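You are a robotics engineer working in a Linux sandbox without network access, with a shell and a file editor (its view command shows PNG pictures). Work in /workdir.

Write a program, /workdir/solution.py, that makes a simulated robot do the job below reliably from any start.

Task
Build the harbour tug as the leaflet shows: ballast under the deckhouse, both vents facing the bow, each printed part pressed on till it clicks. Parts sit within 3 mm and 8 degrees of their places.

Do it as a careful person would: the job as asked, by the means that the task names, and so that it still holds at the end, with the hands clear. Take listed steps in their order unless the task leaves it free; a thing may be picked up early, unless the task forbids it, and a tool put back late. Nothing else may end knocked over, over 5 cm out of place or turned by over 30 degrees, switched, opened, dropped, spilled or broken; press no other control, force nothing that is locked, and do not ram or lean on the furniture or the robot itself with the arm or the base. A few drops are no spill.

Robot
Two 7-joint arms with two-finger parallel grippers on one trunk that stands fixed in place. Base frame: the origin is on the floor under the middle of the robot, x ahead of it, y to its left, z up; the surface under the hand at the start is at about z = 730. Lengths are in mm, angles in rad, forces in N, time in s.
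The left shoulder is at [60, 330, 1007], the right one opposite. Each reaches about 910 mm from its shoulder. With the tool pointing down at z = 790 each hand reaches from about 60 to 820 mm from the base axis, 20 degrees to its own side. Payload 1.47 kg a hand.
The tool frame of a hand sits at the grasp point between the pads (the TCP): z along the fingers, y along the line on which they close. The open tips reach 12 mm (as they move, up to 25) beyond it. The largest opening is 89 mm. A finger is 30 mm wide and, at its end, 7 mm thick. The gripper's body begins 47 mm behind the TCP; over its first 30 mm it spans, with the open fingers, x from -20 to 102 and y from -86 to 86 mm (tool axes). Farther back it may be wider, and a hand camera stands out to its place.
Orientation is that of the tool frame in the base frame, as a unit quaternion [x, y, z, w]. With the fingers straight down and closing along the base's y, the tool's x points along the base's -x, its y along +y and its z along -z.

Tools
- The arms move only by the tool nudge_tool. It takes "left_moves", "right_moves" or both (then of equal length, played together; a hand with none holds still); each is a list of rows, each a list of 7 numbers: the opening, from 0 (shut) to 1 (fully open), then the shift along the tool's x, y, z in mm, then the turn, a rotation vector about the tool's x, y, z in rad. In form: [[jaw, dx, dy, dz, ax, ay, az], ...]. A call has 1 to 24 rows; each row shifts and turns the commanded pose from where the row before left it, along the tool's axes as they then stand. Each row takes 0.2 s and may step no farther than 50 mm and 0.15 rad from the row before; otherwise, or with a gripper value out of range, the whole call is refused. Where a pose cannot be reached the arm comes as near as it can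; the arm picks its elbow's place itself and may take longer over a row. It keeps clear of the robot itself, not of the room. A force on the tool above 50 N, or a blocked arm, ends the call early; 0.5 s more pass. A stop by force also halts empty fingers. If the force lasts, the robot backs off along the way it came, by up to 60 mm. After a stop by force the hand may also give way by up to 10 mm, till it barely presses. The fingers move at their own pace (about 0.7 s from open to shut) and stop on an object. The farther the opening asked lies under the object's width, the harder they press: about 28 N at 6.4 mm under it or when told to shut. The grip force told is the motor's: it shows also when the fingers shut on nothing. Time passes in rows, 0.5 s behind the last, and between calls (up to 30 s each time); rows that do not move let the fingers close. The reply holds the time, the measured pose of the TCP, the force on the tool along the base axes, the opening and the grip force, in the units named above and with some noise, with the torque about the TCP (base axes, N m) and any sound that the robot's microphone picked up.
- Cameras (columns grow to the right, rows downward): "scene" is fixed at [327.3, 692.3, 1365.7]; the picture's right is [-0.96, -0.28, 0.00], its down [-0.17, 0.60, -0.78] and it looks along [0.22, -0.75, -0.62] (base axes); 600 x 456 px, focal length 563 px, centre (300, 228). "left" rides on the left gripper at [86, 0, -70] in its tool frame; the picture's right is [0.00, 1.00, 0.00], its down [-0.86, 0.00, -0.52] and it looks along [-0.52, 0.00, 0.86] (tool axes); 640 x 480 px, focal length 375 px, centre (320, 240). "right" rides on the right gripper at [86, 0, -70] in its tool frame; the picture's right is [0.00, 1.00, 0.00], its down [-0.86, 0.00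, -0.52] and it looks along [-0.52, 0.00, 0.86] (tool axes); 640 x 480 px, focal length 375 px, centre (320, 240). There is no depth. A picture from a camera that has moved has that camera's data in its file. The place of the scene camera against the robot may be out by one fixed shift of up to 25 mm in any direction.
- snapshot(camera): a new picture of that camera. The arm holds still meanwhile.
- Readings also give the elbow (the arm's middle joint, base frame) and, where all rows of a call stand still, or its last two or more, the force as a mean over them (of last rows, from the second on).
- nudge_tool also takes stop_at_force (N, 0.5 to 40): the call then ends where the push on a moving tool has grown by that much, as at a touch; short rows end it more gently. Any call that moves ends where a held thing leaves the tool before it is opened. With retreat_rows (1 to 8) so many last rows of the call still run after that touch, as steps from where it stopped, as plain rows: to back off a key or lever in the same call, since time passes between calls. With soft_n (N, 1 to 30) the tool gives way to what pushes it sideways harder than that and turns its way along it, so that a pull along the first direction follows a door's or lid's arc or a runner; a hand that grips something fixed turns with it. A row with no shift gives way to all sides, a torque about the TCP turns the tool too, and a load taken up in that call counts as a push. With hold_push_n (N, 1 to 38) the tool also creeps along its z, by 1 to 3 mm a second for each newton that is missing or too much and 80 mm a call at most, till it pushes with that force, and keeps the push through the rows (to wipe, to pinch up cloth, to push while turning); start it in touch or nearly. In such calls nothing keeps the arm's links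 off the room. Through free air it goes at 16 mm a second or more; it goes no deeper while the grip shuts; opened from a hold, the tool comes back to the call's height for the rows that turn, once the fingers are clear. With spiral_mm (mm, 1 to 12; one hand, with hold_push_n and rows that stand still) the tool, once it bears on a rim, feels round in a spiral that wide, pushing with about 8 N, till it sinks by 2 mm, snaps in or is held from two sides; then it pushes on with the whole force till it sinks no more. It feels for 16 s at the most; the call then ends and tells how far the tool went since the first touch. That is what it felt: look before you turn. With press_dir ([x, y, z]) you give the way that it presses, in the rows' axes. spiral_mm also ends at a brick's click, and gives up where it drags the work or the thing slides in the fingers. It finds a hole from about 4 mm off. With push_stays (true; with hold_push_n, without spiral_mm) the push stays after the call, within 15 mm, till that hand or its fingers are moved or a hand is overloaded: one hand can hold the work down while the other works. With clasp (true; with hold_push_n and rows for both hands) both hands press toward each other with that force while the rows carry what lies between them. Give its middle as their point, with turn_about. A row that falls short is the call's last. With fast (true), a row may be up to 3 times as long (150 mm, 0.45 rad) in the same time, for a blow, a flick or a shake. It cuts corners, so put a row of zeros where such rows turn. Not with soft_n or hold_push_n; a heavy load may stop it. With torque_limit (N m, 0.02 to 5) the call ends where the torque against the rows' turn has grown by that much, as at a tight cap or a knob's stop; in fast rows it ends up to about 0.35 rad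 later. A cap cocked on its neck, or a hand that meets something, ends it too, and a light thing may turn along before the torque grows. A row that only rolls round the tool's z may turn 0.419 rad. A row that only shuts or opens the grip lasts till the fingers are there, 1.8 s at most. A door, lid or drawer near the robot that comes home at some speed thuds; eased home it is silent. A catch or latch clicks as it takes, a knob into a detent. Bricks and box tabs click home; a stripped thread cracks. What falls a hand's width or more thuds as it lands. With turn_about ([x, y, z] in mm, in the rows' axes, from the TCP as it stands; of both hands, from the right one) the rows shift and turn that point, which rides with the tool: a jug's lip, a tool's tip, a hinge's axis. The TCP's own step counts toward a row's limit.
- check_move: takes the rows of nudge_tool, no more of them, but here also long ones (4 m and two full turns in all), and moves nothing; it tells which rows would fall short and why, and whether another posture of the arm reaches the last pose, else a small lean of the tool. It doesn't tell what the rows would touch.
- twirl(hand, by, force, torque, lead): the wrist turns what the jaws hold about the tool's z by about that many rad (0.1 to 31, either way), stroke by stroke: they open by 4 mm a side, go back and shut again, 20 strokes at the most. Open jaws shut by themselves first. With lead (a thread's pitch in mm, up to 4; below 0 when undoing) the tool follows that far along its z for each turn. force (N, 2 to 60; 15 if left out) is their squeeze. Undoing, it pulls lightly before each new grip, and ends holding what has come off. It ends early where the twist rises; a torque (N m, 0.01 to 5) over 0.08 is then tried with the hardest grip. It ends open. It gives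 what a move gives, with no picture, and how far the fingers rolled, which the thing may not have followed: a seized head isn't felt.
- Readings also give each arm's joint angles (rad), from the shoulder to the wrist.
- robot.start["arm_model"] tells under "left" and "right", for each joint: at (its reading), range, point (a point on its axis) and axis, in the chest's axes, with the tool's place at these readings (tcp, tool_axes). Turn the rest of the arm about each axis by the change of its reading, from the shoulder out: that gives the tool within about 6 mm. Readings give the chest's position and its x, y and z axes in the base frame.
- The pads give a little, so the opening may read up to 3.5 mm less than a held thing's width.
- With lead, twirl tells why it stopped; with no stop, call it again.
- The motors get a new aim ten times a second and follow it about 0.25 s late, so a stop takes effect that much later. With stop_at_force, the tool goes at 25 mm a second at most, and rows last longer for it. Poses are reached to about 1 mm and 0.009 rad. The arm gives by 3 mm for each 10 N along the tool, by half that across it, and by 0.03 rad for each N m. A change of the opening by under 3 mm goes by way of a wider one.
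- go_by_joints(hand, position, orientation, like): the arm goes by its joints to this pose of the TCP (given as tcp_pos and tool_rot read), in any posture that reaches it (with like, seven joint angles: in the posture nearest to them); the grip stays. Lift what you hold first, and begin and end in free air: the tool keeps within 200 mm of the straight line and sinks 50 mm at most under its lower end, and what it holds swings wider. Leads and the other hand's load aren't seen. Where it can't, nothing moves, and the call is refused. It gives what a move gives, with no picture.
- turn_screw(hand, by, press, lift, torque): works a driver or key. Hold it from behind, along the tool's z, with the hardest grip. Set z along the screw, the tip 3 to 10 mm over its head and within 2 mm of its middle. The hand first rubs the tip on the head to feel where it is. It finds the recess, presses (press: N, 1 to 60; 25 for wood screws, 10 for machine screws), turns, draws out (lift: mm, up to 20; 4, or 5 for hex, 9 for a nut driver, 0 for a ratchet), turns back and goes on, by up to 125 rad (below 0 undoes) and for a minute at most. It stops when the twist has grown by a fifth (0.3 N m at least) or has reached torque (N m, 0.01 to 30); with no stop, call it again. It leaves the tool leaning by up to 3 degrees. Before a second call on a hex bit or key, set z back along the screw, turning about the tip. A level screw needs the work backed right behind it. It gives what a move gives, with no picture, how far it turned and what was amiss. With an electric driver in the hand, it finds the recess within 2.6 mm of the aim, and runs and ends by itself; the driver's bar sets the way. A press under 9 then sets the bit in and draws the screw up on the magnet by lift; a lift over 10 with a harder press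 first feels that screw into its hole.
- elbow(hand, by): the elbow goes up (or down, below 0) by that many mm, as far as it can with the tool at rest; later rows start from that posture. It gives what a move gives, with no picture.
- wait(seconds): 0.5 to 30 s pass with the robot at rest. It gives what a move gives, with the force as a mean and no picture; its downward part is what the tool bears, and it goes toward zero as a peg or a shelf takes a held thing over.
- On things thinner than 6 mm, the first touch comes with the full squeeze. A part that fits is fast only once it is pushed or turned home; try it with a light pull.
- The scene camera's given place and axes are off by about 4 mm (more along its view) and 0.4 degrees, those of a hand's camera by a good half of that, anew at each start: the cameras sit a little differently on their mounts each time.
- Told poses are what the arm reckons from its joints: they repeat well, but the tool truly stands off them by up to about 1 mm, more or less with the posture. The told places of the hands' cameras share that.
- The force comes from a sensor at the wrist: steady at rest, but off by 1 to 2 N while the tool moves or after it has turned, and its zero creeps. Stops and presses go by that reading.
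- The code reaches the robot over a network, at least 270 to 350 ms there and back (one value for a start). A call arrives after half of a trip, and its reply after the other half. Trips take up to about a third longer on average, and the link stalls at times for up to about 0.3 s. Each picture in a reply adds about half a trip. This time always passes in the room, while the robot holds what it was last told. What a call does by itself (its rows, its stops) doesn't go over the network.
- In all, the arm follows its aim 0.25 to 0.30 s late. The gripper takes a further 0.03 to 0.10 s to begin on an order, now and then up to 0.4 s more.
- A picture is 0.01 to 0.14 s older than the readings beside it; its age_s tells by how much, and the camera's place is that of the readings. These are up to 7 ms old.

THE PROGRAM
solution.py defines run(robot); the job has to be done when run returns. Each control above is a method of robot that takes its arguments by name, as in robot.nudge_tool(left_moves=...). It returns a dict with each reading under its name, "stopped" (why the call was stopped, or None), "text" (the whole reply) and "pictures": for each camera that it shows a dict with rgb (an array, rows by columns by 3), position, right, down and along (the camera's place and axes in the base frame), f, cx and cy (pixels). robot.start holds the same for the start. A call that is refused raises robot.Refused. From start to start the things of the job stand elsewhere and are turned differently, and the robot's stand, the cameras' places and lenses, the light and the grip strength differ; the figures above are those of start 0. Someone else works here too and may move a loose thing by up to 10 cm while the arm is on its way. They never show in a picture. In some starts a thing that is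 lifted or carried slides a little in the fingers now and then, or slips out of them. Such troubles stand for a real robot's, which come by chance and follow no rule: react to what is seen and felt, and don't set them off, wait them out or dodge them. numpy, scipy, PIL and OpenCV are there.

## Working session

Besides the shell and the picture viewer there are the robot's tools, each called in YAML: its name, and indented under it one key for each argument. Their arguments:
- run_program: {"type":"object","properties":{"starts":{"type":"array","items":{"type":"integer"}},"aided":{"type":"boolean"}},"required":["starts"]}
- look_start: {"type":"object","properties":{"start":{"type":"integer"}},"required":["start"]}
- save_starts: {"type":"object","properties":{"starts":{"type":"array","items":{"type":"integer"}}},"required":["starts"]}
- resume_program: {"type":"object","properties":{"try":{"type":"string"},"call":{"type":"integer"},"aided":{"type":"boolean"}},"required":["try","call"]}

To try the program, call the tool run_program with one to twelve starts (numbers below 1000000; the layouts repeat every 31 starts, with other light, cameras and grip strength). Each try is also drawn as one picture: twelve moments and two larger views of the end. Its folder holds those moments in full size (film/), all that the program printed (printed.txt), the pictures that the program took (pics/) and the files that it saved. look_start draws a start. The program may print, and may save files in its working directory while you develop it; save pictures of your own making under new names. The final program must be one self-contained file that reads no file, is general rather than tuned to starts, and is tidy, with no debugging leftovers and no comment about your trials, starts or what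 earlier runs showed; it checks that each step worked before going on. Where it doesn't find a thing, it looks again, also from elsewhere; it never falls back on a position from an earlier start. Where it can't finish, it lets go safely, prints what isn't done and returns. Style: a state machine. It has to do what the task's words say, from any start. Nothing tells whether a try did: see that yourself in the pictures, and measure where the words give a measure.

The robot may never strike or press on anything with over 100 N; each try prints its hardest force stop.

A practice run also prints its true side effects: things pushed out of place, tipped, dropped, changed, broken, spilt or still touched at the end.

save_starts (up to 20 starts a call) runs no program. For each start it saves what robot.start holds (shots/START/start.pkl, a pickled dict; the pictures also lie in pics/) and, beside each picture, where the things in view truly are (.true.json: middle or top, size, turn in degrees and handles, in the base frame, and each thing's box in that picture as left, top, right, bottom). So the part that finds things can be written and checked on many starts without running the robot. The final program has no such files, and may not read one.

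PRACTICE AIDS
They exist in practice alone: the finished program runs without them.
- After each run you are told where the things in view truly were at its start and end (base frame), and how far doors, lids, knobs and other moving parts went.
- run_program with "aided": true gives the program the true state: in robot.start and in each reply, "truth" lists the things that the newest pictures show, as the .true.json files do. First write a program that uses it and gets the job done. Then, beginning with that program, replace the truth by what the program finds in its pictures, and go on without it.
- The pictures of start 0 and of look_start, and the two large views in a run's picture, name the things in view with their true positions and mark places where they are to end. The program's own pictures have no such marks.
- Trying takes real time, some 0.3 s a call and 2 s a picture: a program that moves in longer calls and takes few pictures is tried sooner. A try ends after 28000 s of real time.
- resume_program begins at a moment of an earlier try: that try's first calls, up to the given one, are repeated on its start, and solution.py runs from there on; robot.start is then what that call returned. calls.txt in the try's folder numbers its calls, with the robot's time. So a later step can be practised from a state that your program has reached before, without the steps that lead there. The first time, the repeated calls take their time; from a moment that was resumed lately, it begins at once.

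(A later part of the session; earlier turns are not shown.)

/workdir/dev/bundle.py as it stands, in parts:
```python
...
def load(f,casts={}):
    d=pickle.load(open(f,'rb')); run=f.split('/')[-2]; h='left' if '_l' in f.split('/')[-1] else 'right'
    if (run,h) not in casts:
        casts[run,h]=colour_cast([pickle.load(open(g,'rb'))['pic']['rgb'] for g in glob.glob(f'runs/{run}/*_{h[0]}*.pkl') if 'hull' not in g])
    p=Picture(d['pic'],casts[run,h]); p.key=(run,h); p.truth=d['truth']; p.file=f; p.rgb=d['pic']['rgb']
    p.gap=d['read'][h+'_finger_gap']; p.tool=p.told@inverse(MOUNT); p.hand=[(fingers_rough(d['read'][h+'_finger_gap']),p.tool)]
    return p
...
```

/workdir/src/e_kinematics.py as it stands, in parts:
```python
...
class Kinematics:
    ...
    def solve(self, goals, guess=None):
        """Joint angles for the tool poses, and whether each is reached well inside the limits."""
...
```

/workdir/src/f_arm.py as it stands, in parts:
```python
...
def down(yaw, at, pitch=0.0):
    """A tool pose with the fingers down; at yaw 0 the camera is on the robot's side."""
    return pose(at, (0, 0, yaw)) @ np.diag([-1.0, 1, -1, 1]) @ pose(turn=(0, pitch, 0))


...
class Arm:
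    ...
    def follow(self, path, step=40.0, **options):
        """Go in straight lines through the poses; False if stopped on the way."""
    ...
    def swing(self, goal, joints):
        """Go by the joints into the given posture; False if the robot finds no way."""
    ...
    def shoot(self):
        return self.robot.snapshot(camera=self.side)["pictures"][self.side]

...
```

```bash
cd /workdir; cat src/e_kinematics.py src/f_arm.py dev/lib.py dev/mk.sh; cat dev/x3.py
```

```text
# ----------------------------------------------------------------------------
# Arm kinematics
# ----------------------------------------------------------------------------

class Kinematics:
    """Forward and inverse kinematics of one arm, for many poses at once."""

    EASE = np.array([1.0, 1.0, 0.1, 1.0, 0.7, 1.0, 1.0])     # keeps the elbow up
    LIMITS = np.array([(-2.6, 2.6), (-1.5, 1.8), (-1.5, 1.5), (0.6, 2.85), (-2.2, 2.2), (-1.3, 2.6), (-2.85, 2.85)])

    def __init__(self, start, side):
        model = start["arm_model"][side]
        chest = pose(start["chest position"], np.array(start["chest axes"]).T)
        self.rest = np.array(model["at"])
        self.points = apply(chest, model["point"])
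        self.axes = unit(np.array(model["axis"]) @ chest[:3, :3].T)
        self.tool = chest @ pose(model["tcp"], np.array(model["tool_axes"]).T)
        self.shoulder = self.points[0]

    def forward(self, joints):
        """Tool poses, and the joints' points and axes."""
        count = len(joints)
        R, t = np.tile(np.eye(3), (count, 1, 1)), np.zeros((count, 3))
        points, axes = [], []
        for point, axis, turn in zip(self.points, self.axes, (joints - self.rest).T):
            points.append(R @ point + t)
            axes.append(R @ axis)
            R = R @ Rotation.from_rotvec(turn[:, None] * axis).as_matrix()
            t = points[-1] - R @ point
        T = np.tile(np.eye(4), (count, 1, 1))
        T[:, :3, :3], T[:, :3, 3] = R, t
        return T @ self.tool, np.stack(points, 1), np.stack(axes, 1)

    def solve(self, goals, guess=None):
        """Joint angles for the tool poses, and whether each is reached well inside the limits."""
        goals = np.asarray(goals)
        if guess is None:
            joints = np.tile([0.0, 0.4, 0.0, 1.7, 0.0, 1.1, 0.0], (len(goals), 1))
            away = goals[:, :3, 3] - self.shoulder
            joints[:, 0] = np.arctan2(away[:, 1], away[:, 0]) * self.axes[0, 2]
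            T, _, axes = self.forward(joints)
            have, want = T[:, :3, 1], goals[:, :3, 1]
            joints[:, 6] = np.arctan2(np.sum(np.cross(have, want) * axes[:, 6], 1), np.sum(have * want, 1))
        else:
            joints = np.array(np.broadcast_to(guess, (len(goals), 7)))
        for _ in range(25):
            T, points, axes = self.forward(joints)
            turn = Rotation.from_matrix(goals[:, :3, :3] @ T[:, :3, :3].transpose(0, 2, 1)).as_rotvec()
            miss = np.c_[(goals[:, :3, 3] - T[:, :3, 3]) / 300, turn]
            if np.abs(miss).max() < 1e-3:
                break
            J = np.concatenate([np.cross(axes, T[:, None, :3, 3] - points) / 300, axes], 2)
            eased = J * self.EASE[:, None]
            step = (eased @ np.linalg.solve(J.transpose(0, 2, 1) @ eased + 3e-4 * np.eye(6), miss[..., None]))[..., 0]
            joints += step * np.minimum(1, 0.4 / (np.abs(step).max(1, keepdims=True) + 1e-9))
            joints[:, :6] = np.clip(joints[:, :6], *self.LIMITS[:6].T)
        if guess is None:
            joints[:, 6] = (joints[:, 6] + np.pi) % (2 * np.pi) - np.pi
        return joints, (np.abs(miss).max(1) < 3e-3) & (np.abs(joints[:, 6]) < self.LIMITS[6, 1])


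# ----------------------------------------------------------------------------
# One arm with its gripper and camera
# ----------------------------------------------------------------------------

FULL_GAP = 88.8


def down(yaw, at, pitch=0.0):
    """A tool pose with the fingers down; at yaw 0 the camera is on the robot's side."""
    return pose(at, (0, 0, yaw)) @ np.diag([-1.0, 1, -1, 1]) @ pose(turn=(0, pitch, 0))


def between(A, B, share):
    turn = pose(turn=share * turn_of(A[:3, :3].T @ B[:3, :3]))
    return shifted(A @ turn, share * (B[:3, 3] - A[:3, 3]))


class Arm:
    def __init__(self, robot, side):
        self.robot, self.side = robot, side
        self.kinematics = Kinematics(robot.start, side)
        self.opening = FULL_GAP
        self.cast = np.ones(3)
        self.mount_error = np.eye(4)
        self.read(robot.start)

    def read(self, reply):
        def own(name):
            return np.array(reply[f"{self.side}_{name}"], float)
        self.tool = pose(own("tcp_pos"), Rotation.from_quat(own("tool_rot")).as_matrix())
        self.joints, self.force, self.gap = own("joint angles"), own("wrist_force"), float(own("finger_gap"))
        self.reply = reply

    def nudge(self, rows, **options):
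        """Play the rows; False if they were stopped."""
        for first in range(0, len(rows), 24):
            moves = [[self.opening / FULL_GAP, *map(float, row)] for row in rows[first:first + 24]]
            self.read(self.robot.nudge_tool(**{f"{self.side}_moves": moves}, **options))
            if self.reply["stopped"]:
                return False
        return True

    def follow(self, path, step=40.0, **options):
        """Go in straight lines through the poses; False if stopped on the way."""
        rows, here = [], self.tool
        for goal in path:
            count = max(1, int(np.ceil(max(distance(here, goal) / step, angle(here, goal) / 0.14))))
            stops = [between(here, goal, k / count) for k in range(count + 1)]
            moves = [inverse(A) @ B for A, B in zip(stops, stops[1:])]
            rows += [np.r_[M[:3, 3], turn_of(M)] for M in moves]
            here = goal
        return self.nudge(rows, **options)

    def set_gap(self, gap):
        self.opening = float(np.clip(gap, 0, FULL_GAP))
        self.nudge([np.zeros(6)] * 2)

    def swing(self, goal, joints):
        """Go by the joints into the given posture; False if the robot finds no way."""
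        try:
            self.read(self.robot.go_by_joints(hand=self.side, position=goal[:3, 3].tolist(), like=joints.tolist(),
                                              orientation=Rotation.from_matrix(goal[:3, :3]).as_quat().tolist()))
        except self.robot.Refused:
            return False
        return not self.reply["stopped"]

    def shoot(self):
        return self.robot.snapshot(camera=self.side)["pictures"][self.side]

    def develop(self, shot):
        picture = Picture(shot, self.cast, self.mount_error)
        picture.tool = picture.told @ inverse(CAMERA_MOUNT)
        picture.hand = [(Shape(finger_solids(self.gap)), picture.tool)]
        return picture

    def look(self):
        return self.develop(self.shoot())


import glob,pickle,sys,time
for f in sorted(glob.glob('/workdir/src/[a-h]_*.py')): exec(compile(open(f).read(),f,'exec'))
def overlay(p,shape,T,others=(),half=None,size=420):
    tr=Trace(p,shape,T,[*p.hand,*others])
    pts=apply(T,tr.points); px,ac=tr.locate(pts,tr.tangents@T[:3,:3].T)
    allp=p.project(apply(T,shape.corners)).clip(0,640)
    lo,hi=allp.min(0),allp.max(0); c=(lo+hi)/2; half=half or max(hi-lo)/2+8; s=size/2/half
    M=np.array([[s,0,size/2-s*c[0]],[0,s,size/2-s*c[1]]])
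    im=cv2.warpAffine(np.clip(p.image,0,1.1)**.7*235,M,(size,size),flags=cv2.INTER_CUBIC).clip(0,255).astype(np.uint8)[:,:,::-1].copy()
    _,_,miss,w=tr.measure(T,2)
    for q,m,ww in zip(px@M[:,:2].T+M[:,2],miss,w):
        cv2.circle(im,tuple((q*8).astype(int)),8,(0,255,0) if abs(m)<.6 and ww>.08 else ((0,0,255) if ww>.08 else (255,255,0)),-1,cv2.LINE_AA,3)
    return im
def sheet(ims,cols,path='/workdir/dev/m.png'):
    ims=list(ims); ims+=[np.zeros_like(ims[0])]*(-len(ims)%cols)
    cv2.imwrite(path,np.vstack([np.hstack(ims[i:i+cols]) for i in range(0,len(ims),cols)]))
def loadx(f):
    d=pickle.load(open(f,'rb')); p=Picture(d['pic'],d['cast'],d['E']); p.tool=p.told@inverse(CAMERA_MOUNT); p.hand=[(Shape(finger_solids(d['gap'])),p.tool)]; p.d=d; return p
#!/bin/bash
# mk.sh parts... > solution.py
cd /workdir; cat "$@" > solution.py
import pickle
STEPS=[('block',BALLAST,(20,0,DECK),90,24,8.5,0),('deckhouse',DECKHOUSE,(20,0,DECK),90,52,7,0),('winch',WINCH,(-61.7,0,DECK),90,30,11,0),
 ('raft',RAFT,(-126.5,0,DECK),0,16,8,0),('bollard',BOLLARD,(-95.6,0,DECK),90,34,1.5,0),('windlass',WINDLASS,(101.7,0,DECK),90,20,11,-4),
 ('funnel',FUNNEL,(-21,14,DECK+26),0,17,14,0),('funnel',FUNNEL,(-21,-14,DECK+26),0,17,14,0),('vent',VENT,(11,16,DECK+26),90,13,3,0),('vent',VENT,(11,-16,DECK+26),90,13,3,0),
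 ('wheelhouse',WHEELHOUSE,(52,0,DECK+26),90,40,6,0),('roof',ROOF,(52,0,DECK+50),90,46,1.5,0),('mast',MAST,(52,0,DECK+59),90,15,2.5,0)]
def v6(T): return np.r_[T[:3,3],turn_of(T)*100].round(2)
_read=Arm.read
CALL=[0]
def _r(self,reply):
    _read(self,reply); self.heard=[l[7:] for l in reply['text'].split('\n') if l.startswith('heard')]
    if self.heard: print('    HEARD',self.heard,reply['time'],self.force,reply[self.side+'_wrist_torque'])
Arm.read=_r
def run(robot):
    np.set_printoptions(suppress=True,linewidth=200)
    arms={h:Arm(robot,h) for h in('left','right')}
    n=[0]
    def look(a,name,**kw):
        s=a.shoot(); n[0]+=1
        pickle.dump(dict(pic=s,cast=a.cast,E=a.mount_error,gap=a.gap,**kw),open(f'{n[0]:03d}_{name}.pkl','wb')); return a.develop(s)
    def go(a,G):
        q,ok=a.kinematics.solve([G])
        if not(ok[0] and a.swing(G,q[0])): print('swing failed',ok); a.follow([G])
    park=lambda a:go(a,down(np.pi+(1 if a.side=='left' else -1),(230,600*(1 if a.side=='left' else -1),1020)))
    truth={}
    def note(ts):
        for t in ts or []: truth[t['name'],tuple(t['centre'])]=t
    note(robot.start['truth'])
    for h in('right','left'):
        a=arms[h]; m=1 if h=='left' else -1
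        if h=='right': park(arms['left'])
        shots=[]
        for x,y in((480,m*330),(600,m*100)):
            go(a,down(np.pi,(x,y,1027),.5)); r=robot.snapshot(camera=h); shots.append(r['pictures'][h]); note(r['truth'])
        a.cast=colour_cast([s['rgb'] for s in shots]); a.mount_error=mount_error([a.develop(s) for s in shots],a.gap); park(a)
    things=[(t['name'].split()[-1],pose((*t['centre'][:2],730),(0,0,np.radians(t['yaw'])))) for t in truth.values()]
    H=[T for k,T in things if k=='hull'][0]; built=hull_solids(False); last=None
    for name,solids,at,axis,width,tipz,du in STEPS:
        shape=Shape(solids); best=None
        for i,(k,T) in enumerate(things):
            if k!=name: continue
            for a in arms.values():
              for flip in(0,np.pi):
                g=down(np.radians(axis-90)+flip,(du,0,tipz+fingertip(width)))
                for s1 in (np.arange(8)*np.pi/4 if name in('funnel','mast') else [0]):
                  for s2 in ([0] if name in('vent','deckhouse','windlass') else [0,np.pi]):
                    P=T@pose(turn=(0,0,s1)); G=pose(at,(0,0,s2))
                    q,ok=a.kinematics.solve([P@g,shifted(P@g,UP*70),H@G@g,shifted(H@G@g,UP*60)])
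                    c=np.abs(q[:,6]).max()+5*((P@g@[100,0,0,1])[0]>800)
                    if ok.all() and (best is None or c<best[0]): best=c,i,a,g,P,G
        if best is None:
            print('SKIP',name)
            if name in('deckhouse','wheelhouse'): break
            continue
        _,i,a,g,P,G=best; things.pop(i)
        if last not in(None,a): park(last)
        last=a; print('=====',name,a.side)
        hov=shifted(P@g,UP*70); go(a,shifted(hov,UP*(930-hov[2,3]))); a.follow([hov])
        p1=look(a,name+'_hover',T=P); f=fit(shape,P,[p1],(3,3,.7,.002,.002,.1),searches=(8,6,4,3,2,1.5)); print('hover',v6(inverse(P)@f.pose),round(f.score,2)); P=f.pose
        a.opening=width+12; a.follow([shifted(P@g,UP*(shape.high[2]-tipz+6))])
        p1=look(a,name+'_near',T=P); T=search(shape,[P],grid((30,1),(30,1),(0,1)),[p1])[0][1]; f=fit(shape,T,[p1],(3,3,.7,.002,.002,.1),searches=(8,6,4,3,2,1.5)); print('near',v6(inverse(P)@f.pose),round(f.score,2)); P=f.pose
        a.follow([shifted(P@g,UP*(shape.high[2]-tipz+6))]); a.follow([P@g],step=8,stop_at_force=6)
        p2=look(a,name+'_open',T=P); f=fit(shape,P,[p1,p2],(3,3,.7,.002,.002,.1)); print('open',v6(inverse(P)@f.pose),round(f.score,2),a.reply['stopped']); P=f.pose
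        a.set_gap(0); print('gap',a.gap,a.reply[a.side+'_finger_force'])
        hold=inverse(a.tool)@P; print('hold-plan',v6(g@hold)); hold[1,3]-=(hold@[*shape.middle,1])[1]
        top=max(shape.high[2],at[2]+45)+730+25; z=top+g[2,3]
        over=H@G@g; A=shifted(a.tool,UP*(z-a.tool[2,3])); B=shifted(over,UP*(z-over[2,3]))
        q,ok=a.kinematics.solve([B]); qs=np.linspace(a.joints,q[0],12); mid=a.kinematics.forward(qs)[0]; mid[:,:3,3]=np.linspace(A[:3,3],B[:3,3],12)
        if not a.follow([A,*mid[1:-1],B,shifted(over,UP*22)]): print('carry stopped',a.reply['stopped'],a.gap); return
        p3=look(a,name+'_over',hold=hold,H=H,G=G); asm=Shape(built)
        f=fit(shape,p3.tool@hold,[p3],(1,.3,.3,.01,.03,.01),p3.tool[:3,:3]); new=inverse(p3.tool)@f.pose; print('inhand',v6(inverse(hold)@new),round(f.score,2),a.gap); hold=new
        f=fit(asm,H,[p3],(3,3,1.5,.004,.004,.03),others=[(shape,f.pose)],searches=(6,5,4,3,2,1.5,1.5)); print('hull',v6(inverse(H)@f.pose),round(f.score,2),f.seen.round(),f.pose[2,3].round(1)); H=f.pose
        goal=H@G@inverse(hold); err=lambda:v6(inverse(H@G)@a.tool@hold)
        for k in range(1):
            a.follow([shifted(goal,UP*11)]); e=err(); print(' align',e)
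            if np.hypot(*e[:2])<.35: break
        f0=a.force.copy()
        a.follow([shifted(goal,UP*3)],step=1.5,stop_at_force=3); print(' touch',err(),(a.force-f0).round(1),a.reply['stopped'] and 'STOP',a.gap)
        for k in range(14):
            a.nudge([np.r_[0,0,0.8,0,0,0]]); print(' press',err()[:3],(a.force-f0).round(1),a.reply[a.side+'_wrist_torque'])
            if (a.force-f0)[2]>(4 if name=='block' else 12) or 'snap' in str(a.heard): break
        p4=look(a,name+'_in',hold=hold,H=H,G=G)
        a.set_gap(width+7); a.follow([shifted(a.tool,UP*70)])
        p5=look(a,name+'_done',H=H,G=G)
        fh=fit(asm,H,[p5],(3,3,1.5,.004,.004,.03),others=[(shape,H@G)]); f=fit(shape,fh.pose@G,[p5],(2,2,2,.03,.03,.1),others=[(asm,fh.pose)])
        print('hull moved',v6(inverse(H)@fh.pose),'seated',v6(inverse(fh.pose@G)@f.pose),round(f.score,2)); H=fh.pose
        built=built+[s.moved(G) for s in solids]
        a.opening=FULL_GAP; a.follow([shifted(a.tool,UP*(950-a.tool[2,3]))])
```

View /workdir/start0/pics/000_scene.png

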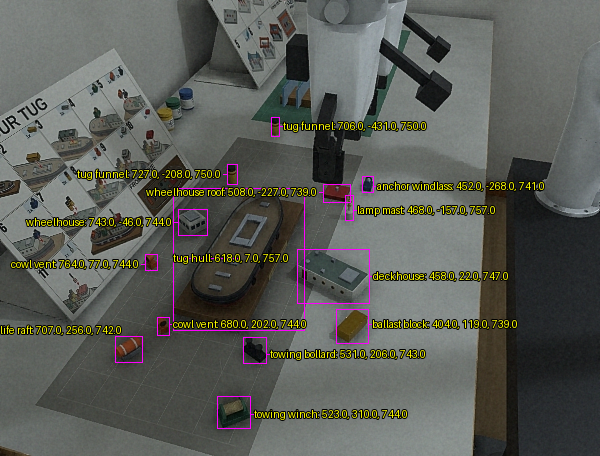

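```bash
cd /workdir; ls runs runs/008_start6 runs/004_start0 runs/015_start8 | head -150; ls shots | tr '\n' ' '; ls shots/0 shots/0/pics; cat dev/x2.py; cat dev/bundle.py dev/b2.py dev/params.py
```

```text
runs:
002_start1
004_start0
005_start22
006_start0
007_start0
008_start11
008_start25
008_start6
009_start8
010_start8
011_start8
012_start8
013_start8
014_start8
015_start8
016_start8
017_start8

runs/004_start0:
calls.txt
film
film.png
leaf0.pkl
leaf0.png
leaf1.pkl
leaf1.png
leaf2.pkl
leaf2.png
leaf3.pkl
leaf3.png
leaf4.pkl
leaf4.png
leaf5.pkl
leaf5.png
leaf6.pkl
leaf6.png
leaf7.pkl
leaf7.png
leaf8.pkl
leaf8.png
leaf_all.pkl
leaf_all.png
pics
printed.txt
solution.py

runs/008_start6:
calls.txt
film
film.png
hull_l0.pkl
hull_l1.pkl
hull_l2.pkl
hull_l3.pkl
hull_l4.pkl
hull_l5.pkl
hull_r0.pkl
hull_r1.pkl
hull_r2.pkl
hull_r3.pkl
hull_r4.pkl
hull_r5.pkl
pics
printed.txt
solution.py
survey_l0.pkl
survey_l1.pkl
survey_l2.pkl
survey_l3.pkl
survey_r0.pkl
survey_r1.pkl
survey_r2.pkl
survey_r3.pkl

runs/015_start8:
001_block_hover.pkl
002_block_near.pkl
003_block_open.pkl
004_block_over.pkl
005_block_in.pkl
006_block_done.pkl
007_deckhouse_hover.pkl
008_deckhouse_near.pkl
009_deckhouse_open.pkl
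010_deckhouse_over.pkl
011_deckhouse_in.pkl
012_deckhouse_done.pkl
013_winch_hover.pkl
014_winch_near.pkl
015_winch_open.pkl
016_winch_over.pkl
017_winch_in.pkl
018_winch_done.pkl
019_raft_hover.pkl
020_raft_near.pkl
021_raft_open.pkl
022_raft_over.pkl
023_raft_in.pkl
024_raft_done.pkl
025_bollard_hover.pkl
026_bollard_near.pkl
027_bollard_open.pkl
028_bollard_over.pkl
029_bollard_in.pkl
030_bollard_done.pkl
031_windlass_hover.pkl
032_windlass_near.pkl
033_windlass_open.pkl
034_windlass_over.pkl
035_windlass_in.pkl
036_windlass_done.pkl
037_funnel_hover.pkl
038_funnel_near.pkl
039_funnel_open.pkl
040_funnel_over.pkl
041_funnel_in.pkl
042_funnel_done.pkl
043_funnel_hover.pkl
044_funnel_near.pkl
045_funnel_open.pkl
046_funnel_over.pkl
047_funnel_in.pkl
048_funnel_done.pkl
049_vent_hover.pkl
050_vent_near.pkl
051_vent_open.pkl
052_vent_over.pkl
053_vent_in.pkl
054_vent_done.pkl
055_vent_hover.pkl
056_vent_near.pkl
057_vent_open.pkl
calls.txt
film
film.png
pics
printed.txt
solution.py
0 1 10 11 12 13 14 15 16 17 18 19 2 20 21 22 23 24 25 26 27 28 29 3 30 4 5 6 7 8 9 shots/0:
pics
start.pkl

shots/0/pics:
000_left.json
000_left.png
000_left.true.json
000_right.json
000_right.png
000_right.true.json
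000_scene.json
000_scene.png
000_scene.true.json
import pickle
def down(yaw,at,tilt=0.): return pose(at,pose(turn=(0,0,yaw))[:3,:3]@np.diag([-1.,1,-1])@pose(turn=(0,tilt,0))[:3,:3])
def run(robot):
    K={h:Kinematics(robot.start,h) for h in('left','right')}
    last=[robot.start]
    def go(h,G):
        q,ok=K[h].solve([G])
        if not ok[0]: print('no ik',h,G[:3,3].round()); return
        try: r=robot.go_by_joints(hand=h,position=G[:3,3].tolist(),orientation=Rotation.from_matrix(G[:3,:3]).as_quat().tolist(),like=q[0].tolist())
        except robot.Refused as e: print('refused',h,G[:3,3].round(),q.round(2),last[0][h+'_joint angles']); return
        last[0]=r; return r
    def snap(h,name):
        r=robot.snapshot(camera=h)
        pickle.dump(dict(pic=r['pictures'][h],truth=r.get('truth'),read={k:v for k,v in last[0].items() if k!='pictures'}),open(f'{name}.pkl','wb'))
    def view(cam,yaw,tilt): G=down(yaw,(0,0,0),tilt); return shifted(G,np.array(cam)-G[:3,:3]@[85.7,0,-70.5])
    hull=robot.start['truth'][0]; c=np.array(hull['centre'])
    park=lambda m:down(np.pi+m*1.0,(230,m*600,1020))
    go('right',park(-1))
    for h,m,ys in (('left',1,(420,140)),('right',-1,(-340,-100))):
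        for k,(x,y) in enumerate(((520,ys[0]),(740,ys[0]),(740,ys[1]),(520,ys[1]))):
            if go(h,view((x,y,1130),np.pi,0.5)): snap(h,f'survey_{h[0]}{k}')
        if np.hypot(c[0]-60,c[1]-m*330)<640:
            az=np.arctan2(c[1]-m*330,c[0]-60)
            for k,(dy,z,tilt) in enumerate(((-2.4,880,0),(-1.2,850,0),(0,900,0.4),(0,850,0),(1.2,880,0),(2.4,850,0))):
                if go(h,down(np.pi+az+dy,(c[0],c[1],z),tilt)): snap(h,f'hull_{h[0]}{k}')
        go(h,park(m))
from params import *
import params,pickle,glob,json
exec(open('/workdir/src/c_edges.py').read())
MOUNT=pose((85.7,0,-70.5),np.array([[0,1,0],[-0.8557,0,-0.5174],[-0.5174,0,0.8557]]).T); MOUNT[:3,:3]=Rotation.from_matrix(MOUNT[:3,:3]).as_matrix()
def fingers_rough(gap):
    tip=np.sqrt(55**2-(gap/2-8.94)**2)-30.04
    s=[]
    for m in(1,-1):
        s+=[block('hand',(32,8),(tip-45,tip+1),(0,m*(gap/2+3)),traced=False),block('hand',(32,40),(tip-80,tip-36),(0,m*(gap/2+20)),traced=False),block('hand',(22,14),(tip-45,tip-9),(0,m*(gap/2+7)),traced=False)]
    return Shape(s)
def load(f,casts={}):
    d=pickle.load(open(f,'rb')); run=f.split('/')[-2]; h='left' if '_l' in f.split('/')[-1] else 'right'
    if (run,h) not in casts:
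        casts[run,h]=colour_cast([pickle.load(open(g,'rb'))['pic']['rgb'] for g in glob.glob(f'runs/{run}/*_{h[0]}*.pkl') if 'hull' not in g])
    p=Picture(d['pic'],casts[run,h]); p.key=(run,h); p.truth=d['truth']; p.file=f; p.rgb=d['pic']['rgb']
    p.gap=d['read'][h+'_finger_gap']; p.tool=p.told@inverse(MOUNT); p.hand=[(fingers_rough(d['read'][h+'_finger_gap']),p.tool)]
    return p
def draw(p,tr,T,half=None,size=420,meas=None):
    pts=apply(T,tr.points); px,ac=tr.locate(pts,tr.tangents@T[:3,:3].T)
    lo,hi=px.min(0),px.max(0); c=(lo+hi)/2; half=half or max(hi-lo)/2+8; s=size/2/half
    M=np.array([[s,0,size/2-s*c[0]],[0,s,size/2-s*c[1]]])
    im=cv2.warpAffine(np.clip(p.image,0,1.1)**.7*235,M,(size,size),flags=cv2.INTER_CUBIC).clip(0,255).astype(np.uint8)[:,:,::-1].copy()
    _,_,miss,w=tr.measure(T,2)
    for q,m,ww in zip(px@M[:,:2].T+M[:,2],miss,w):
        cv2.circle(im,tuple((q*8).astype(int)),8,(0,255,0) if abs(m)<.6 and ww>.08 else ((0,0,255) if ww>.08 else (255,255,0)),-1,cv2.LINE_AA,3)
    return im[::-1,::-1]
def bundle(objs,P,E,sched,fix=(),verbose=True,E0=None,es=2.,extra=()):
    """objs: list of dict(name,T,pics). P: shape params. E: mount errors by key"""
    pics=[p for o in objs for p in o['pics']]
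    for search,freeshape in sched:
        idx={};n=0;prior=[];x0=[]
        def add(k,sig,cur=None):
            nonlocal n
            idx[k]=slice(n,n+len(sig)); n+=len(sig); prior.extend(sig); x0.extend(cur if cur is not None else [0]*len(sig))
        for k in E: D=E[k] if E0 is None else inverse(E0[k])@E[k]; add(k,[es]*3+[.002*es]*3,np.r_[D[:3,3],turn_of(D)])
        for i,o in enumerate(objs): add(i,[5,5,.7,1e-4,1e-4,.1 if o['name'] not in('funnel','mast') else 1e-5],[0,0,o['T'][2,3]-730,0,0,0])
        for p in pics:
            if not hasattr(p,'own'): p.own=np.eye(4)
            add(id(p),[.15,.15,.15,.0004,.0004,.0004],np.r_[p.own[:3,3],turn_of(p.own)])
        names=sorted({o['name'] for o in objs})
        for nm in names: add(nm,[(1.5 if freeshape and (nm,k) not in fix else 1e-3) for k in P[nm]])
        add('F',[.7 if freeshape else 1e-3]*len(P['F']))
        H=np.diag(1/np.array(prior)**2); g=-H@np.array(x0); stat={}
        for i,o in enumerate(objs):
            nm=o['name']; sh=Shape(B[nm](P[nm])); T=o['T']
            dC=[(np.vstack([s.corners for s in B[nm]({**P[nm],k:P[nm][k]+.01})])-sh.corners)/.01 for k in P[nm]]
            o['tr']=[]
            for p in o['pics']:
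                p.camera=p.told@E[p.key]@p.own
                tr=Trace(p,sh,T,p.hand); o['tr'].append(tr)
                X,j,r,w=tr.measure(T,search)
                if len(r)<5: continue
                w=w/(1+(r/(0.3*search))**2)**2
                Rc=p.camera[:3,:3]; Jc=-np.c_[j@Rc,np.cross(X-p.eye,j)@Rc]
                jl=j@T[:3,:3]
                Js=np.array([np.sum(jl*(d[tr.edges[:,0]]*(1-tr.along[:,None])+d[tr.edges[:,1]]*tr.along[:,None]),1) for d in dC]).T
                J=np.c_[Jc,Jc,j,np.cross(X-T[:3,3],j),Js]
                ii=np.r_[idx[p.key],idx[id(p)],idx[i],idx[nm]]
                W=w/0.7**2
                H[np.ix_(ii,ii)]+=J.T@(J*W[:,None]); g[ii]+=J.T@(W*r)
                stat.setdefault(nm,[]).append((np.sum(w*r*r),w.sum(),tr.trust.sum()))
        for k in E:
            for p in [p for p in pics if p.key==k][::3][:3]+[p for p in extra if p.key==k]:
                sh=Shape(fingers(p.gap,P['F'])); dC=[(np.vstack([s.corners for s in fingers(p.gap,{**P['F'],a:P['F'][a]+.01})])-sh.corners)/.01 for a in P['F']]
                p.camera=MOUNT@E[k]; tr=Trace(p,sh,np.eye(4)); tr.trust=tr.trust*tr.signed
                X,j,r,w=tr.measure(np.eye(4),search); w=w/(1+(r/(0.3*search))**2)**2
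                Rc=p.camera[:3,:3]; J=np.c_[-j@Rc,-np.cross(X-p.eye,j)@Rc,np.array([np.sum(j*(d[tr.edges[:,0]]*(1-tr.along[:,None])+d[tr.edges[:,1]]*tr.along[:,None]),1) for d in dC]).T]
                ii=np.r_[idx[k],idx['F']]; W=w/.7**2; H[np.ix_(ii,ii)]+=J.T@(J*W[:,None]); g[ii]+=J.T@(W*r); stat.setdefault('F',[]).append((np.sum(w*r*r),w.sum(),tr.trust.sum()))
                p.camera=p.told@E[k]@getattr(p,'own',np.eye(4))
        d=np.linalg.solve(H,g)
        for k in E: E[k]=E[k]@pose(d[idx[k]][:3],d[idx[k]][3:])
        for p in pics: p.own=p.own@pose(d[idx[id(p)]][:3],d[idx[id(p)]][3:])
        for i,o in enumerate(objs): v=d[idx[i]]; o['T']=pose(o['T'][:3,3]+v[:3],pose(turn=v[3:])[:3,:3]@o['T'][:3,:3])
        for nm in names+['F']:
            for k,v in zip(P[nm],d[idx[nm]]): P[nm][k]+=v
    if verbose:
        for nm,s in stat.items():
            s=np.sum(s,0); print(nm,'rms %.2f fit %.2f'%(np.sqrt(s[0]/s[1]),s[1]/s[2]),' '.join(f'{k}={v:.1f}' for k,v in P[nm].items()))
        for k in E: print(k,E[k][:3,3].round(2),turn_of(E[k]).round(4))
def calib(pics,F):
    sh=Shape(fingers(pics[0].gap,F)); E=np.eye(4); keep=[p.camera for p in pics]
    for p in pics: p.camera=MOUNT
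    trs=[Trace(p,sh,np.eye(4)) for p in pics]
    for t in trs: t.trust=t.trust*t.signed
    g=np.array(list(itertools.product(np.arange(-4,4.1,.5),np.arange(-4,4.1,.5),np.arange(-7,7.1,1))))@MOUNT[:3,:3].T
    G=np.tile(np.eye(4),(len(g),1,1)); G[:,:3,3]=g; T=G[np.argmax(sum(t.support(G,2) for t in trs))]
    for search in (4,3,2,2,1.5):
        E=inverse(MOUNT)@inverse(T)@MOUNT
        H=np.diag(1/np.array([2,2,3,.002,.002,.002])**2); b=-H@np.r_[E[:3,3],turn_of(E)]
        for p in pics:
            p.camera=MOUNT@E; tr=Trace(p,sh,np.eye(4)); tr.trust=tr.trust*tr.signed
            X,j,r,w=tr.measure(np.eye(4),search); w=w/(1+(r/(0.3*search))**2)**2/.7**2; Rc=p.camera[:3,:3]; J=np.c_[-j@Rc,-np.cross(X-p.eye,j)@Rc]
            H+=J.T@(J*w[:,None]); b+=J.T@(w*r)
        d=np.linalg.solve(H,b); E=E@pose(d[:3],d[3:]); T=MOUNT@inverse(E)@inverse(MOUNT)
    for p,c in zip(pics,keep): p.camera=c
    return E
def objects(runs):
    objs=[]
    for run in runs:
        for nm in B:
            fs=sorted(glob.glob(f'runs/{run}*/{nm}_[lr]*.pkl'))
            if not fs: continue
            pics=[]
            for f in fs:
                p=load(f)
                if all(distance(p.told,q.told)>5 for q in pics): pics.append(p)
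            t=min([t for t in pics[0].truth if t['name'].split()[-1]==nm],key=lambda t:np.linalg.norm(np.array(t['centre'])-pics[0].tool[:3,3]))
            objs.append(dict(name=nm,T=pose([*t['centre'][:2],730],[0,0,np.radians(t['yaw'])]),pics=pics,true=t))
    return objs
from bundle import *
objs=objects(['005','006','008_start6','008_start11','008_start25']); P={k:dict(v) for k,v in P0.items()}; P['F']=dict(F0)
pics=[p for o in objs for p in o['pics']]
E={k:calib([p for p in pics if p.key==k][:3],F0) for k in sorted({p.key for p in pics})}
for k in E: print(k,E[k][:3,3].round(2),turn_of(E[k]).round(4))
extra=[]
for k in (2,3):
    d=pickle.load(open(f'runs/006_start0/own{k}.pkl','rb')); p=Picture(d['pic'],colour_cast([d['pic']['rgb']])); p.gap=d['read']['left_finger_gap']; p.key=('006_start0','left'); extra.append(p)
fix={(n,'c') for n in P}
bundle(objs,P,E,[(4,0),(4,0),(4,1),(4,1),(3,1),(3,1),(3,1),(2,1),(2,1),(2,1),(1.5,1),(1.5,1),(1.5,1)],fix,extra=extra)
for o in objs: print(o['name'],o['pics'][-1].key[1],(o['T'][:3,3]-[*o['true']['centre'][:2],730]).round(2),np.std([p.own[:3,3] for p in o['pics']],0).round(2),end=' | ')
print()
for k in E: e=inverse(E[k])@calib([p for p in pics if p.key==k][:3],P['F']); print(k,e[:3,3].round(2),turn_of(e).round(4))
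pickle.dump((P,E),open('dev/fit.pkl','wb'))
o=[o for o in objs if o['name']=='hull'][2]
cv2.imwrite('dev/m.png',np.hstack([draw(o['pics'][k],o['tr'][k],o['T'],size=950)[100:850] for k in (1,2)]))
import sys; sys.path.insert(0,'/workdir/dev')
PAINTS={'white':(1.0,1.0,0.95),'peg':(0.72,0.75,0.8),'grey':(0.45,0.46,0.48),'black':(0.2,0.2,0.22),'yellow':(0.8,0.6,0.12),'orange':(0.95,0.42,0.17),
 'red':(0.65,0.2,0.18),'green':(0.2,0.42,0.3),'sage':(0.45,0.56,0.5),'blue':(0.17,0.26,0.45),'rope':(0.8,0.7,0.5),'deck':(0.62,0.52,0.38),'wood':(0.5,0.35,0.2),'glass':(0.25,0.28,0.3),'hand':(0.15,0.15,0.15)}
PAINT_NAMES=list(PAINTS)
exec(open('/workdir/src/a_geometry.py').read())
def mirror(f): return [f(1),f(-1)]
B={};P0={}
def reg(**p):
    def d(f): B[f.__name__]=f; P0[f.__name__]=p; return f
    return d
STX=[-146,-140,-130,-118,-100,60,80,100,120,135]
@reg(deck=42,pt=47,ft=49,c=1.,rx=-126.5,rw=8,rl=20,bx=-95.5,bw=7,bl=24,wx=-61.5,ww=14,wl=26,ax=102.5,aw=10,al=16,fx=20.5,fl=84,fw=39.6,il=51,iw=25,sl=324,sw=120,sh=16,sx=0.3,
  x0=-150,x1=150,th=3,h0=49,h1=49,h2=50,h3=51.5,h4=53,h5=55,**{f'b{i}':v for i,v in enumerate([15,27,37,43.5,47,47,44,36,25,14])})
def hull(p):
    d=p['deck']
    s=[block('wood',(p['sl'],p['sw']),(0,p['sh']),(p['sx'],0))]
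    half=[(x,p[f'b{i}'],p[h]) for i,(x,h) in enumerate(zip(STX,['h0']*5+['h1','h2','h3','h4','h5']))]
    ring=np.array([(p['x0'],0,p['h0'])]+half+[(p['x1'],0,p['h5'])]+[(x,-y,z) for x,y,z in half[::-1]])
    t=unit(np.roll(ring,-1,0)[:,:2]-ring[:,:2]); n=np.c_[t[:,1],-t[:,0]]; m=n+np.roll(n,1,0); m=m/np.sum(m*n,1)[:,None]
    inner=ring[:,:2]+p['th']*m
    lay=lambda xy,z:np.c_[xy,np.full(len(xy),z)]
    s+=[Solid('black',[lay(ring[:,:2],16),lay(ring[:,:2],d-.1)],False),Solid('deck',[lay(inner,d-.1),lay(inner,d)],False)]
    for i in range(len(ring)):
        s.append(Solid('black',[[(*ring[k,:2],d-5),(*ring[k,:2],ring[k,2]),(*inner[k],ring[k,2]),(*inner[k],d-5)] for k in (i,(i+1)%len(ring))]))
    for k in 'rbwa': s.append(block('peg',(p[k+'w'],p[k+'l']),(d,p['pt']),(p[k+'x'],0),p['c']))
    s+=mirror(lambda m:block('peg',(p['fl'],(p['fw']-p['iw'])/2),(d,p['ft']),(p['fx'],m*(p['fw']+p['iw'])/4),p['c']))
    s+=mirror(lambda m:block('peg',((p['fl']-p['il'])/2,p['iw']),(d,p['ft']),(p['fx']+m*(p['fl']+p['il'])/4,0),p['c']))
    return s
@reg(l=110,w=52,h=26,pt=34,c=1.,fx=-41,fy=14,fr=4,vx=-9,vy=16,vw=5.6,wx=32,ww=24,wl=28,ins=1,wt=32)
def deckhouse(p):
    h=p['h'];t=p['pt'];c=p['c']
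    s=[block('white',(p['l'],p['w']),(0,h-.1)),block('sage',(p['l']-2*p['ins'],p['w']-2*p['ins']),(h-.1,h))]
    s+=mirror(lambda m:turned('peg',[(h,p['fr']),(t-c,p['fr']),(t,p['fr']-c)],2,(p['fx'],m*p['fy'],0)))
    s+=mirror(lambda m:block('peg',(p['vw'],p['vw']),(h,t),(p['vx'],m*p['vy']),c))
    s.append(block('peg',(p['ww'],p['wl']),(h,p['wt']),(p['wx'],0),c))
    return s
@reg(l=50,w=24,h=18,c=1)
def block_(p): return [block('yellow',(p['l'],p['w']),(0,p['h']),chamfer=p['c'])]
@reg(w=24,l=38,h=9,z=19,R=10,yo=15,yi=12,r=6.8)
def winch(p):
    return [block('green',(p['w'],p['l']),(0,p['h'])),turned('rope',[(-p['yi'],p['r']),(p['yi'],p['r'])],1,(0,0,p['z']))]+mirror(lambda m:turned('green',[(m*p['yi'],p['R']),(m*p['yo'],p['R'])],1,(0,0,p['z'])))
@reg(w=18,l=26,h=9,z=16,R=7,yo=10,yi=7,r=4.3)
def windlass(p):
    return [block('blue',(p['w'],p['l']),(0,p['h'])),turned('grey',[(-p['yi'],p['r']),(p['yi'],p['r'])],1,(0,0,p['z']))]+mirror(lambda m:turned('blue',[(m*p['yi'],p['R']),(m*p['yo'],p['R'])],1,(0,0,p['z'])))
@reg(w=14,l=34,h=9,y=10,r=4,R=5.2,zc=23.5,t=25.5,bz=17,bw=4,bl=32)
def bollard(p):
    return [block('black',(p['w'],p['l']),(0,p['h'])),block('black',(p['bw'],p['bl']),(p['bz']-2,p['bz']+2))]+mirror(lambda m:turned('black',[(p['h'],p['r']),(p['zc'],p['r'])],2,(0,m*p['y'],0)))+mirror(lambda m:turned('black',[(p['zc'],p['R']),(p['t'],p['R'])],2,(0,m*p['y'],0)))
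@reg(w=15,l=30,h=8,z=15.5,R=8,y0=16,y1=19,r1=4.5,by=9,bw=2.2)
def raft(p):
    R=p['R']
    return [block('grey',(p['w'],p['l']),(0,p['h'])),turned('orange',[(-p['y1'],p['r1']),(-p['y0'],R),(p['y0'],R),(p['y1'],p['r1'])],1,(0,0,p['z']))]+mirror(lambda m:turned('white',[(m*p['by']-p['bw']/2,R+.2),(m*p['by']+p['bw']/2,R+.2)],1,(0,0,p['z'])))
@reg(r=8.3,R=8.5,z0=24,z1=28,z2=32,h=40)
def funnel(p):
    r=p['r']
    return [turned('yellow',[(0,r),(p['z2'],r)]),turned('red',[(p['z0'],r+.1),(p['z1'],r+.1)]),turned('black',[(p['z2'],p['R']),(p['h'],p['R'])])]
@reg(w=13,h=10,r=4.5,z=22,x0=-4.5,r0=4.8,x1=6,r1=6,rm=4.8,x2=1,r2=5.7)
def vent(p):
    return [block('orange',(p['w'],p['w']),(0,p['h'])),turned('orange',[(p['h'],p['r']),(p['z'],p['r'])]),turned('orange',[(p['x0'],p['r0']),(p['x1'],p['r1'])],0,(0,0,p['z'])),turned('black',[(p['x1'],p['rm']),(p['x1']+.1,p['rm'])],0,(0,0,p['z']))]
@reg(w=36,l=40,h=24,pw=22,pl=26,pt=29,c=1.,z0=11,z1=20,ww=8,wx=11,wl=9,wy=12)
def wheelhouse(p):
    s=[block('white',(p['w'],p['l']),(0,p['h'])),block('peg',(p['pw'],p['pl']),(p['h'],p['pt']),chamfer=p['c'])]
    for k in (-1,0,1):
        s+=[block('glass',(p['ww'],p['l']+.2),(p['z0'],p['z1']),(k*p['wx'],0)),block('glass',(p['w']+.2,p['wl']),(p['z0'],p['z1']),(0,k*p['wy']))]
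    return s
@reg(w=42,l=46,h=9,r=3,pt=18,c=1,px=0)
def roof(p):
    return [block('red',(p['w'],p['l']),(0,p['h'])),turned('peg',[(p['h'],p['r']),(p['pt']-p['c'],p['r']),(p['pt'],p['r']-p['c'])],2,(p['px'],0,0))]
@reg(R=7.4,h=16,h2=19,r=2,t=54,z=28,dz=9,lr=3.8,lh=6,lt=2.8)
def mast(p):
    return [turned('white',[(0,p['R']),(p['h'],p['R']),(p['h2'],p['r'])]),turned('white',[(p['h2'],p['r']),(p['t'],p['r'])])]+[turned('yellow',[(p['z']+k*p['dz'],p['lr']),(p['z']+k*p['dz']+p['lh'],p['lt'])]) for k in range(3)]
B['block']=B.pop('block_');P0['block']=P0.pop('block_')

def prism(y0,y1,hw,z0,z1,r):
    ring=[(hw,z0),(hw,z1-r),(hw-.3*r,z1-.3*r),(hw-r,z1),(r-hw,z1),(.3*r-hw,z1-.3*r),(-hw,z1-r),(-hw,z0)]
    return Solid('hand',[[(x,y,z) for x,z in ring] for y in (y0,y1)])
F0=dict(p0=0.1,p1=1.5,p2=6.8,p3=13.8,pw=15.,qw=16.,bw=8.,pz=.8,qz=0.8,bz=9.5,r=2.3,br=3.)
def fingers(gap,p):
    tip=np.sqrt(55**2-(gap/2-8.94)**2)-30.04; s=[]; g=gap/2
    for m in (1,-1):
        s+=[prism(m*(g+p['p0']),m*(g+p['p1']),p['pw'],tip-38,tip-p['pz'],p['r']),prism(m*(g+p['p1']),m*(g+p['p2']),p['qw'],tip-36,tip-p['qz'],p['r']),
            prism(m*(g+p['p1']),m*(g+p['p3']),p['bw'],tip-46,tip-p['bz'],p['br']),block('hand',(33,18),(tip-80,tip-38),(0,m*(g+10.5)),traced=False),
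            block('hand',(30,30),(tip-80,tip-45),(0,m*(g+25)),traced=False)]
    return s
```

```bash
cd /workdir; grep -h -o "HEARD \[[^]]*\]" runs/*/printed.txt | sort | uniq -c; python -c "
import pickle
s=pickle.load(open('shots/0/start.pkl','rb')); m=s['arm_model']['left']; print(m['range']); print(m['point']); print(m['tcp']); print([k for k in s])
"; cat runs/008_start6/pics/$(ls runs/008_start6/pics | grep json | sed -n 5p); ls runs/008_start6/pics | head -12
cat > dev/x5.py <<'E'
def run(robot):
    arms={h:Arm(robot,h) for h in('left','right')}
    def go(a,G):
        q,ok=a.kinematics.solve([G])
        if not(ok[0] and a.swing(G,q[0])): print('swing failed',ok,G[:3,3]); a.follow([G])
    def park(a):
        m=1 if a.side=='left' else -1
        go(a,down(np.pi+m,(230,600*m,1020)))
    park(arms['left'])
    for h,ys in(('right',(-90,-340)),('left',(430,170))):
        a=arms[h]
        for x,y in((420,ys[0]),(690,ys[0]),(690,ys[1]),(420,ys[1])):
            go(a,down(np.pi,(x,y,1027),.5)); a.shoot()
        if h=='right': park(a)
E
dev/mk.sh src/[a-f]_*.py dev/x5.py
```

```text
      7 HEARD ['snap']
      1 HEARD ['snap, pop']
[[-3.05433, 3.05433], [-2.02458, 2.05949], [-3.05433, 3.05433], [-0.05236, 3.15905], [-3.05433, 3.05433], [-1.65806, 3.10669], [-3.05433, 3.05433]]
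[[60.0, 330.0, 0.0], [60.0, 330.0, 0.0], [2.3, 377.5, 283.3], [48.3, 355.7, 296.3], [363.4, 201.5, 311.2], [363.4, 201.5, 311.2], [431.4, 167.1, 214.4]]
[431.7, 167.1, 64.6]
['stopped', 'text', 'time', 'left_tcp_pos', 'left_tool_rot', 'left_wrist_force', 'left_wrist_torque', 'left_finger_gap', 'left_finger_force', 'left_joint angles', 'left_elbow', 'right_tcp_pos', 'right_tool_rot', 'right_wrist_force', 'right_wrist_torque', 'right_finger_gap', 'right_finger_force', 'right_joint angles', 'right_elbow', 'chest position', 'chest axes', 'pictures', 'arm_model']
{"position": [738.9, 421.0, 1131.1], "right": [0.0016, -1.0, -0.0022], "down": [-0.9991, -0.0017, 0.0417], "along": [-0.0417, 0.0021, -0.9991], "f": 374.8, "cx": 320.0, "cy": 240.0, "age_s": 0.029}000_left.json
000_left.png
000_right.json
000_right.png
000_scene.json
000_scene.png
004_left.json
004_left.png
006_left.json
006_left.png
009_left.json
009_left.png
```

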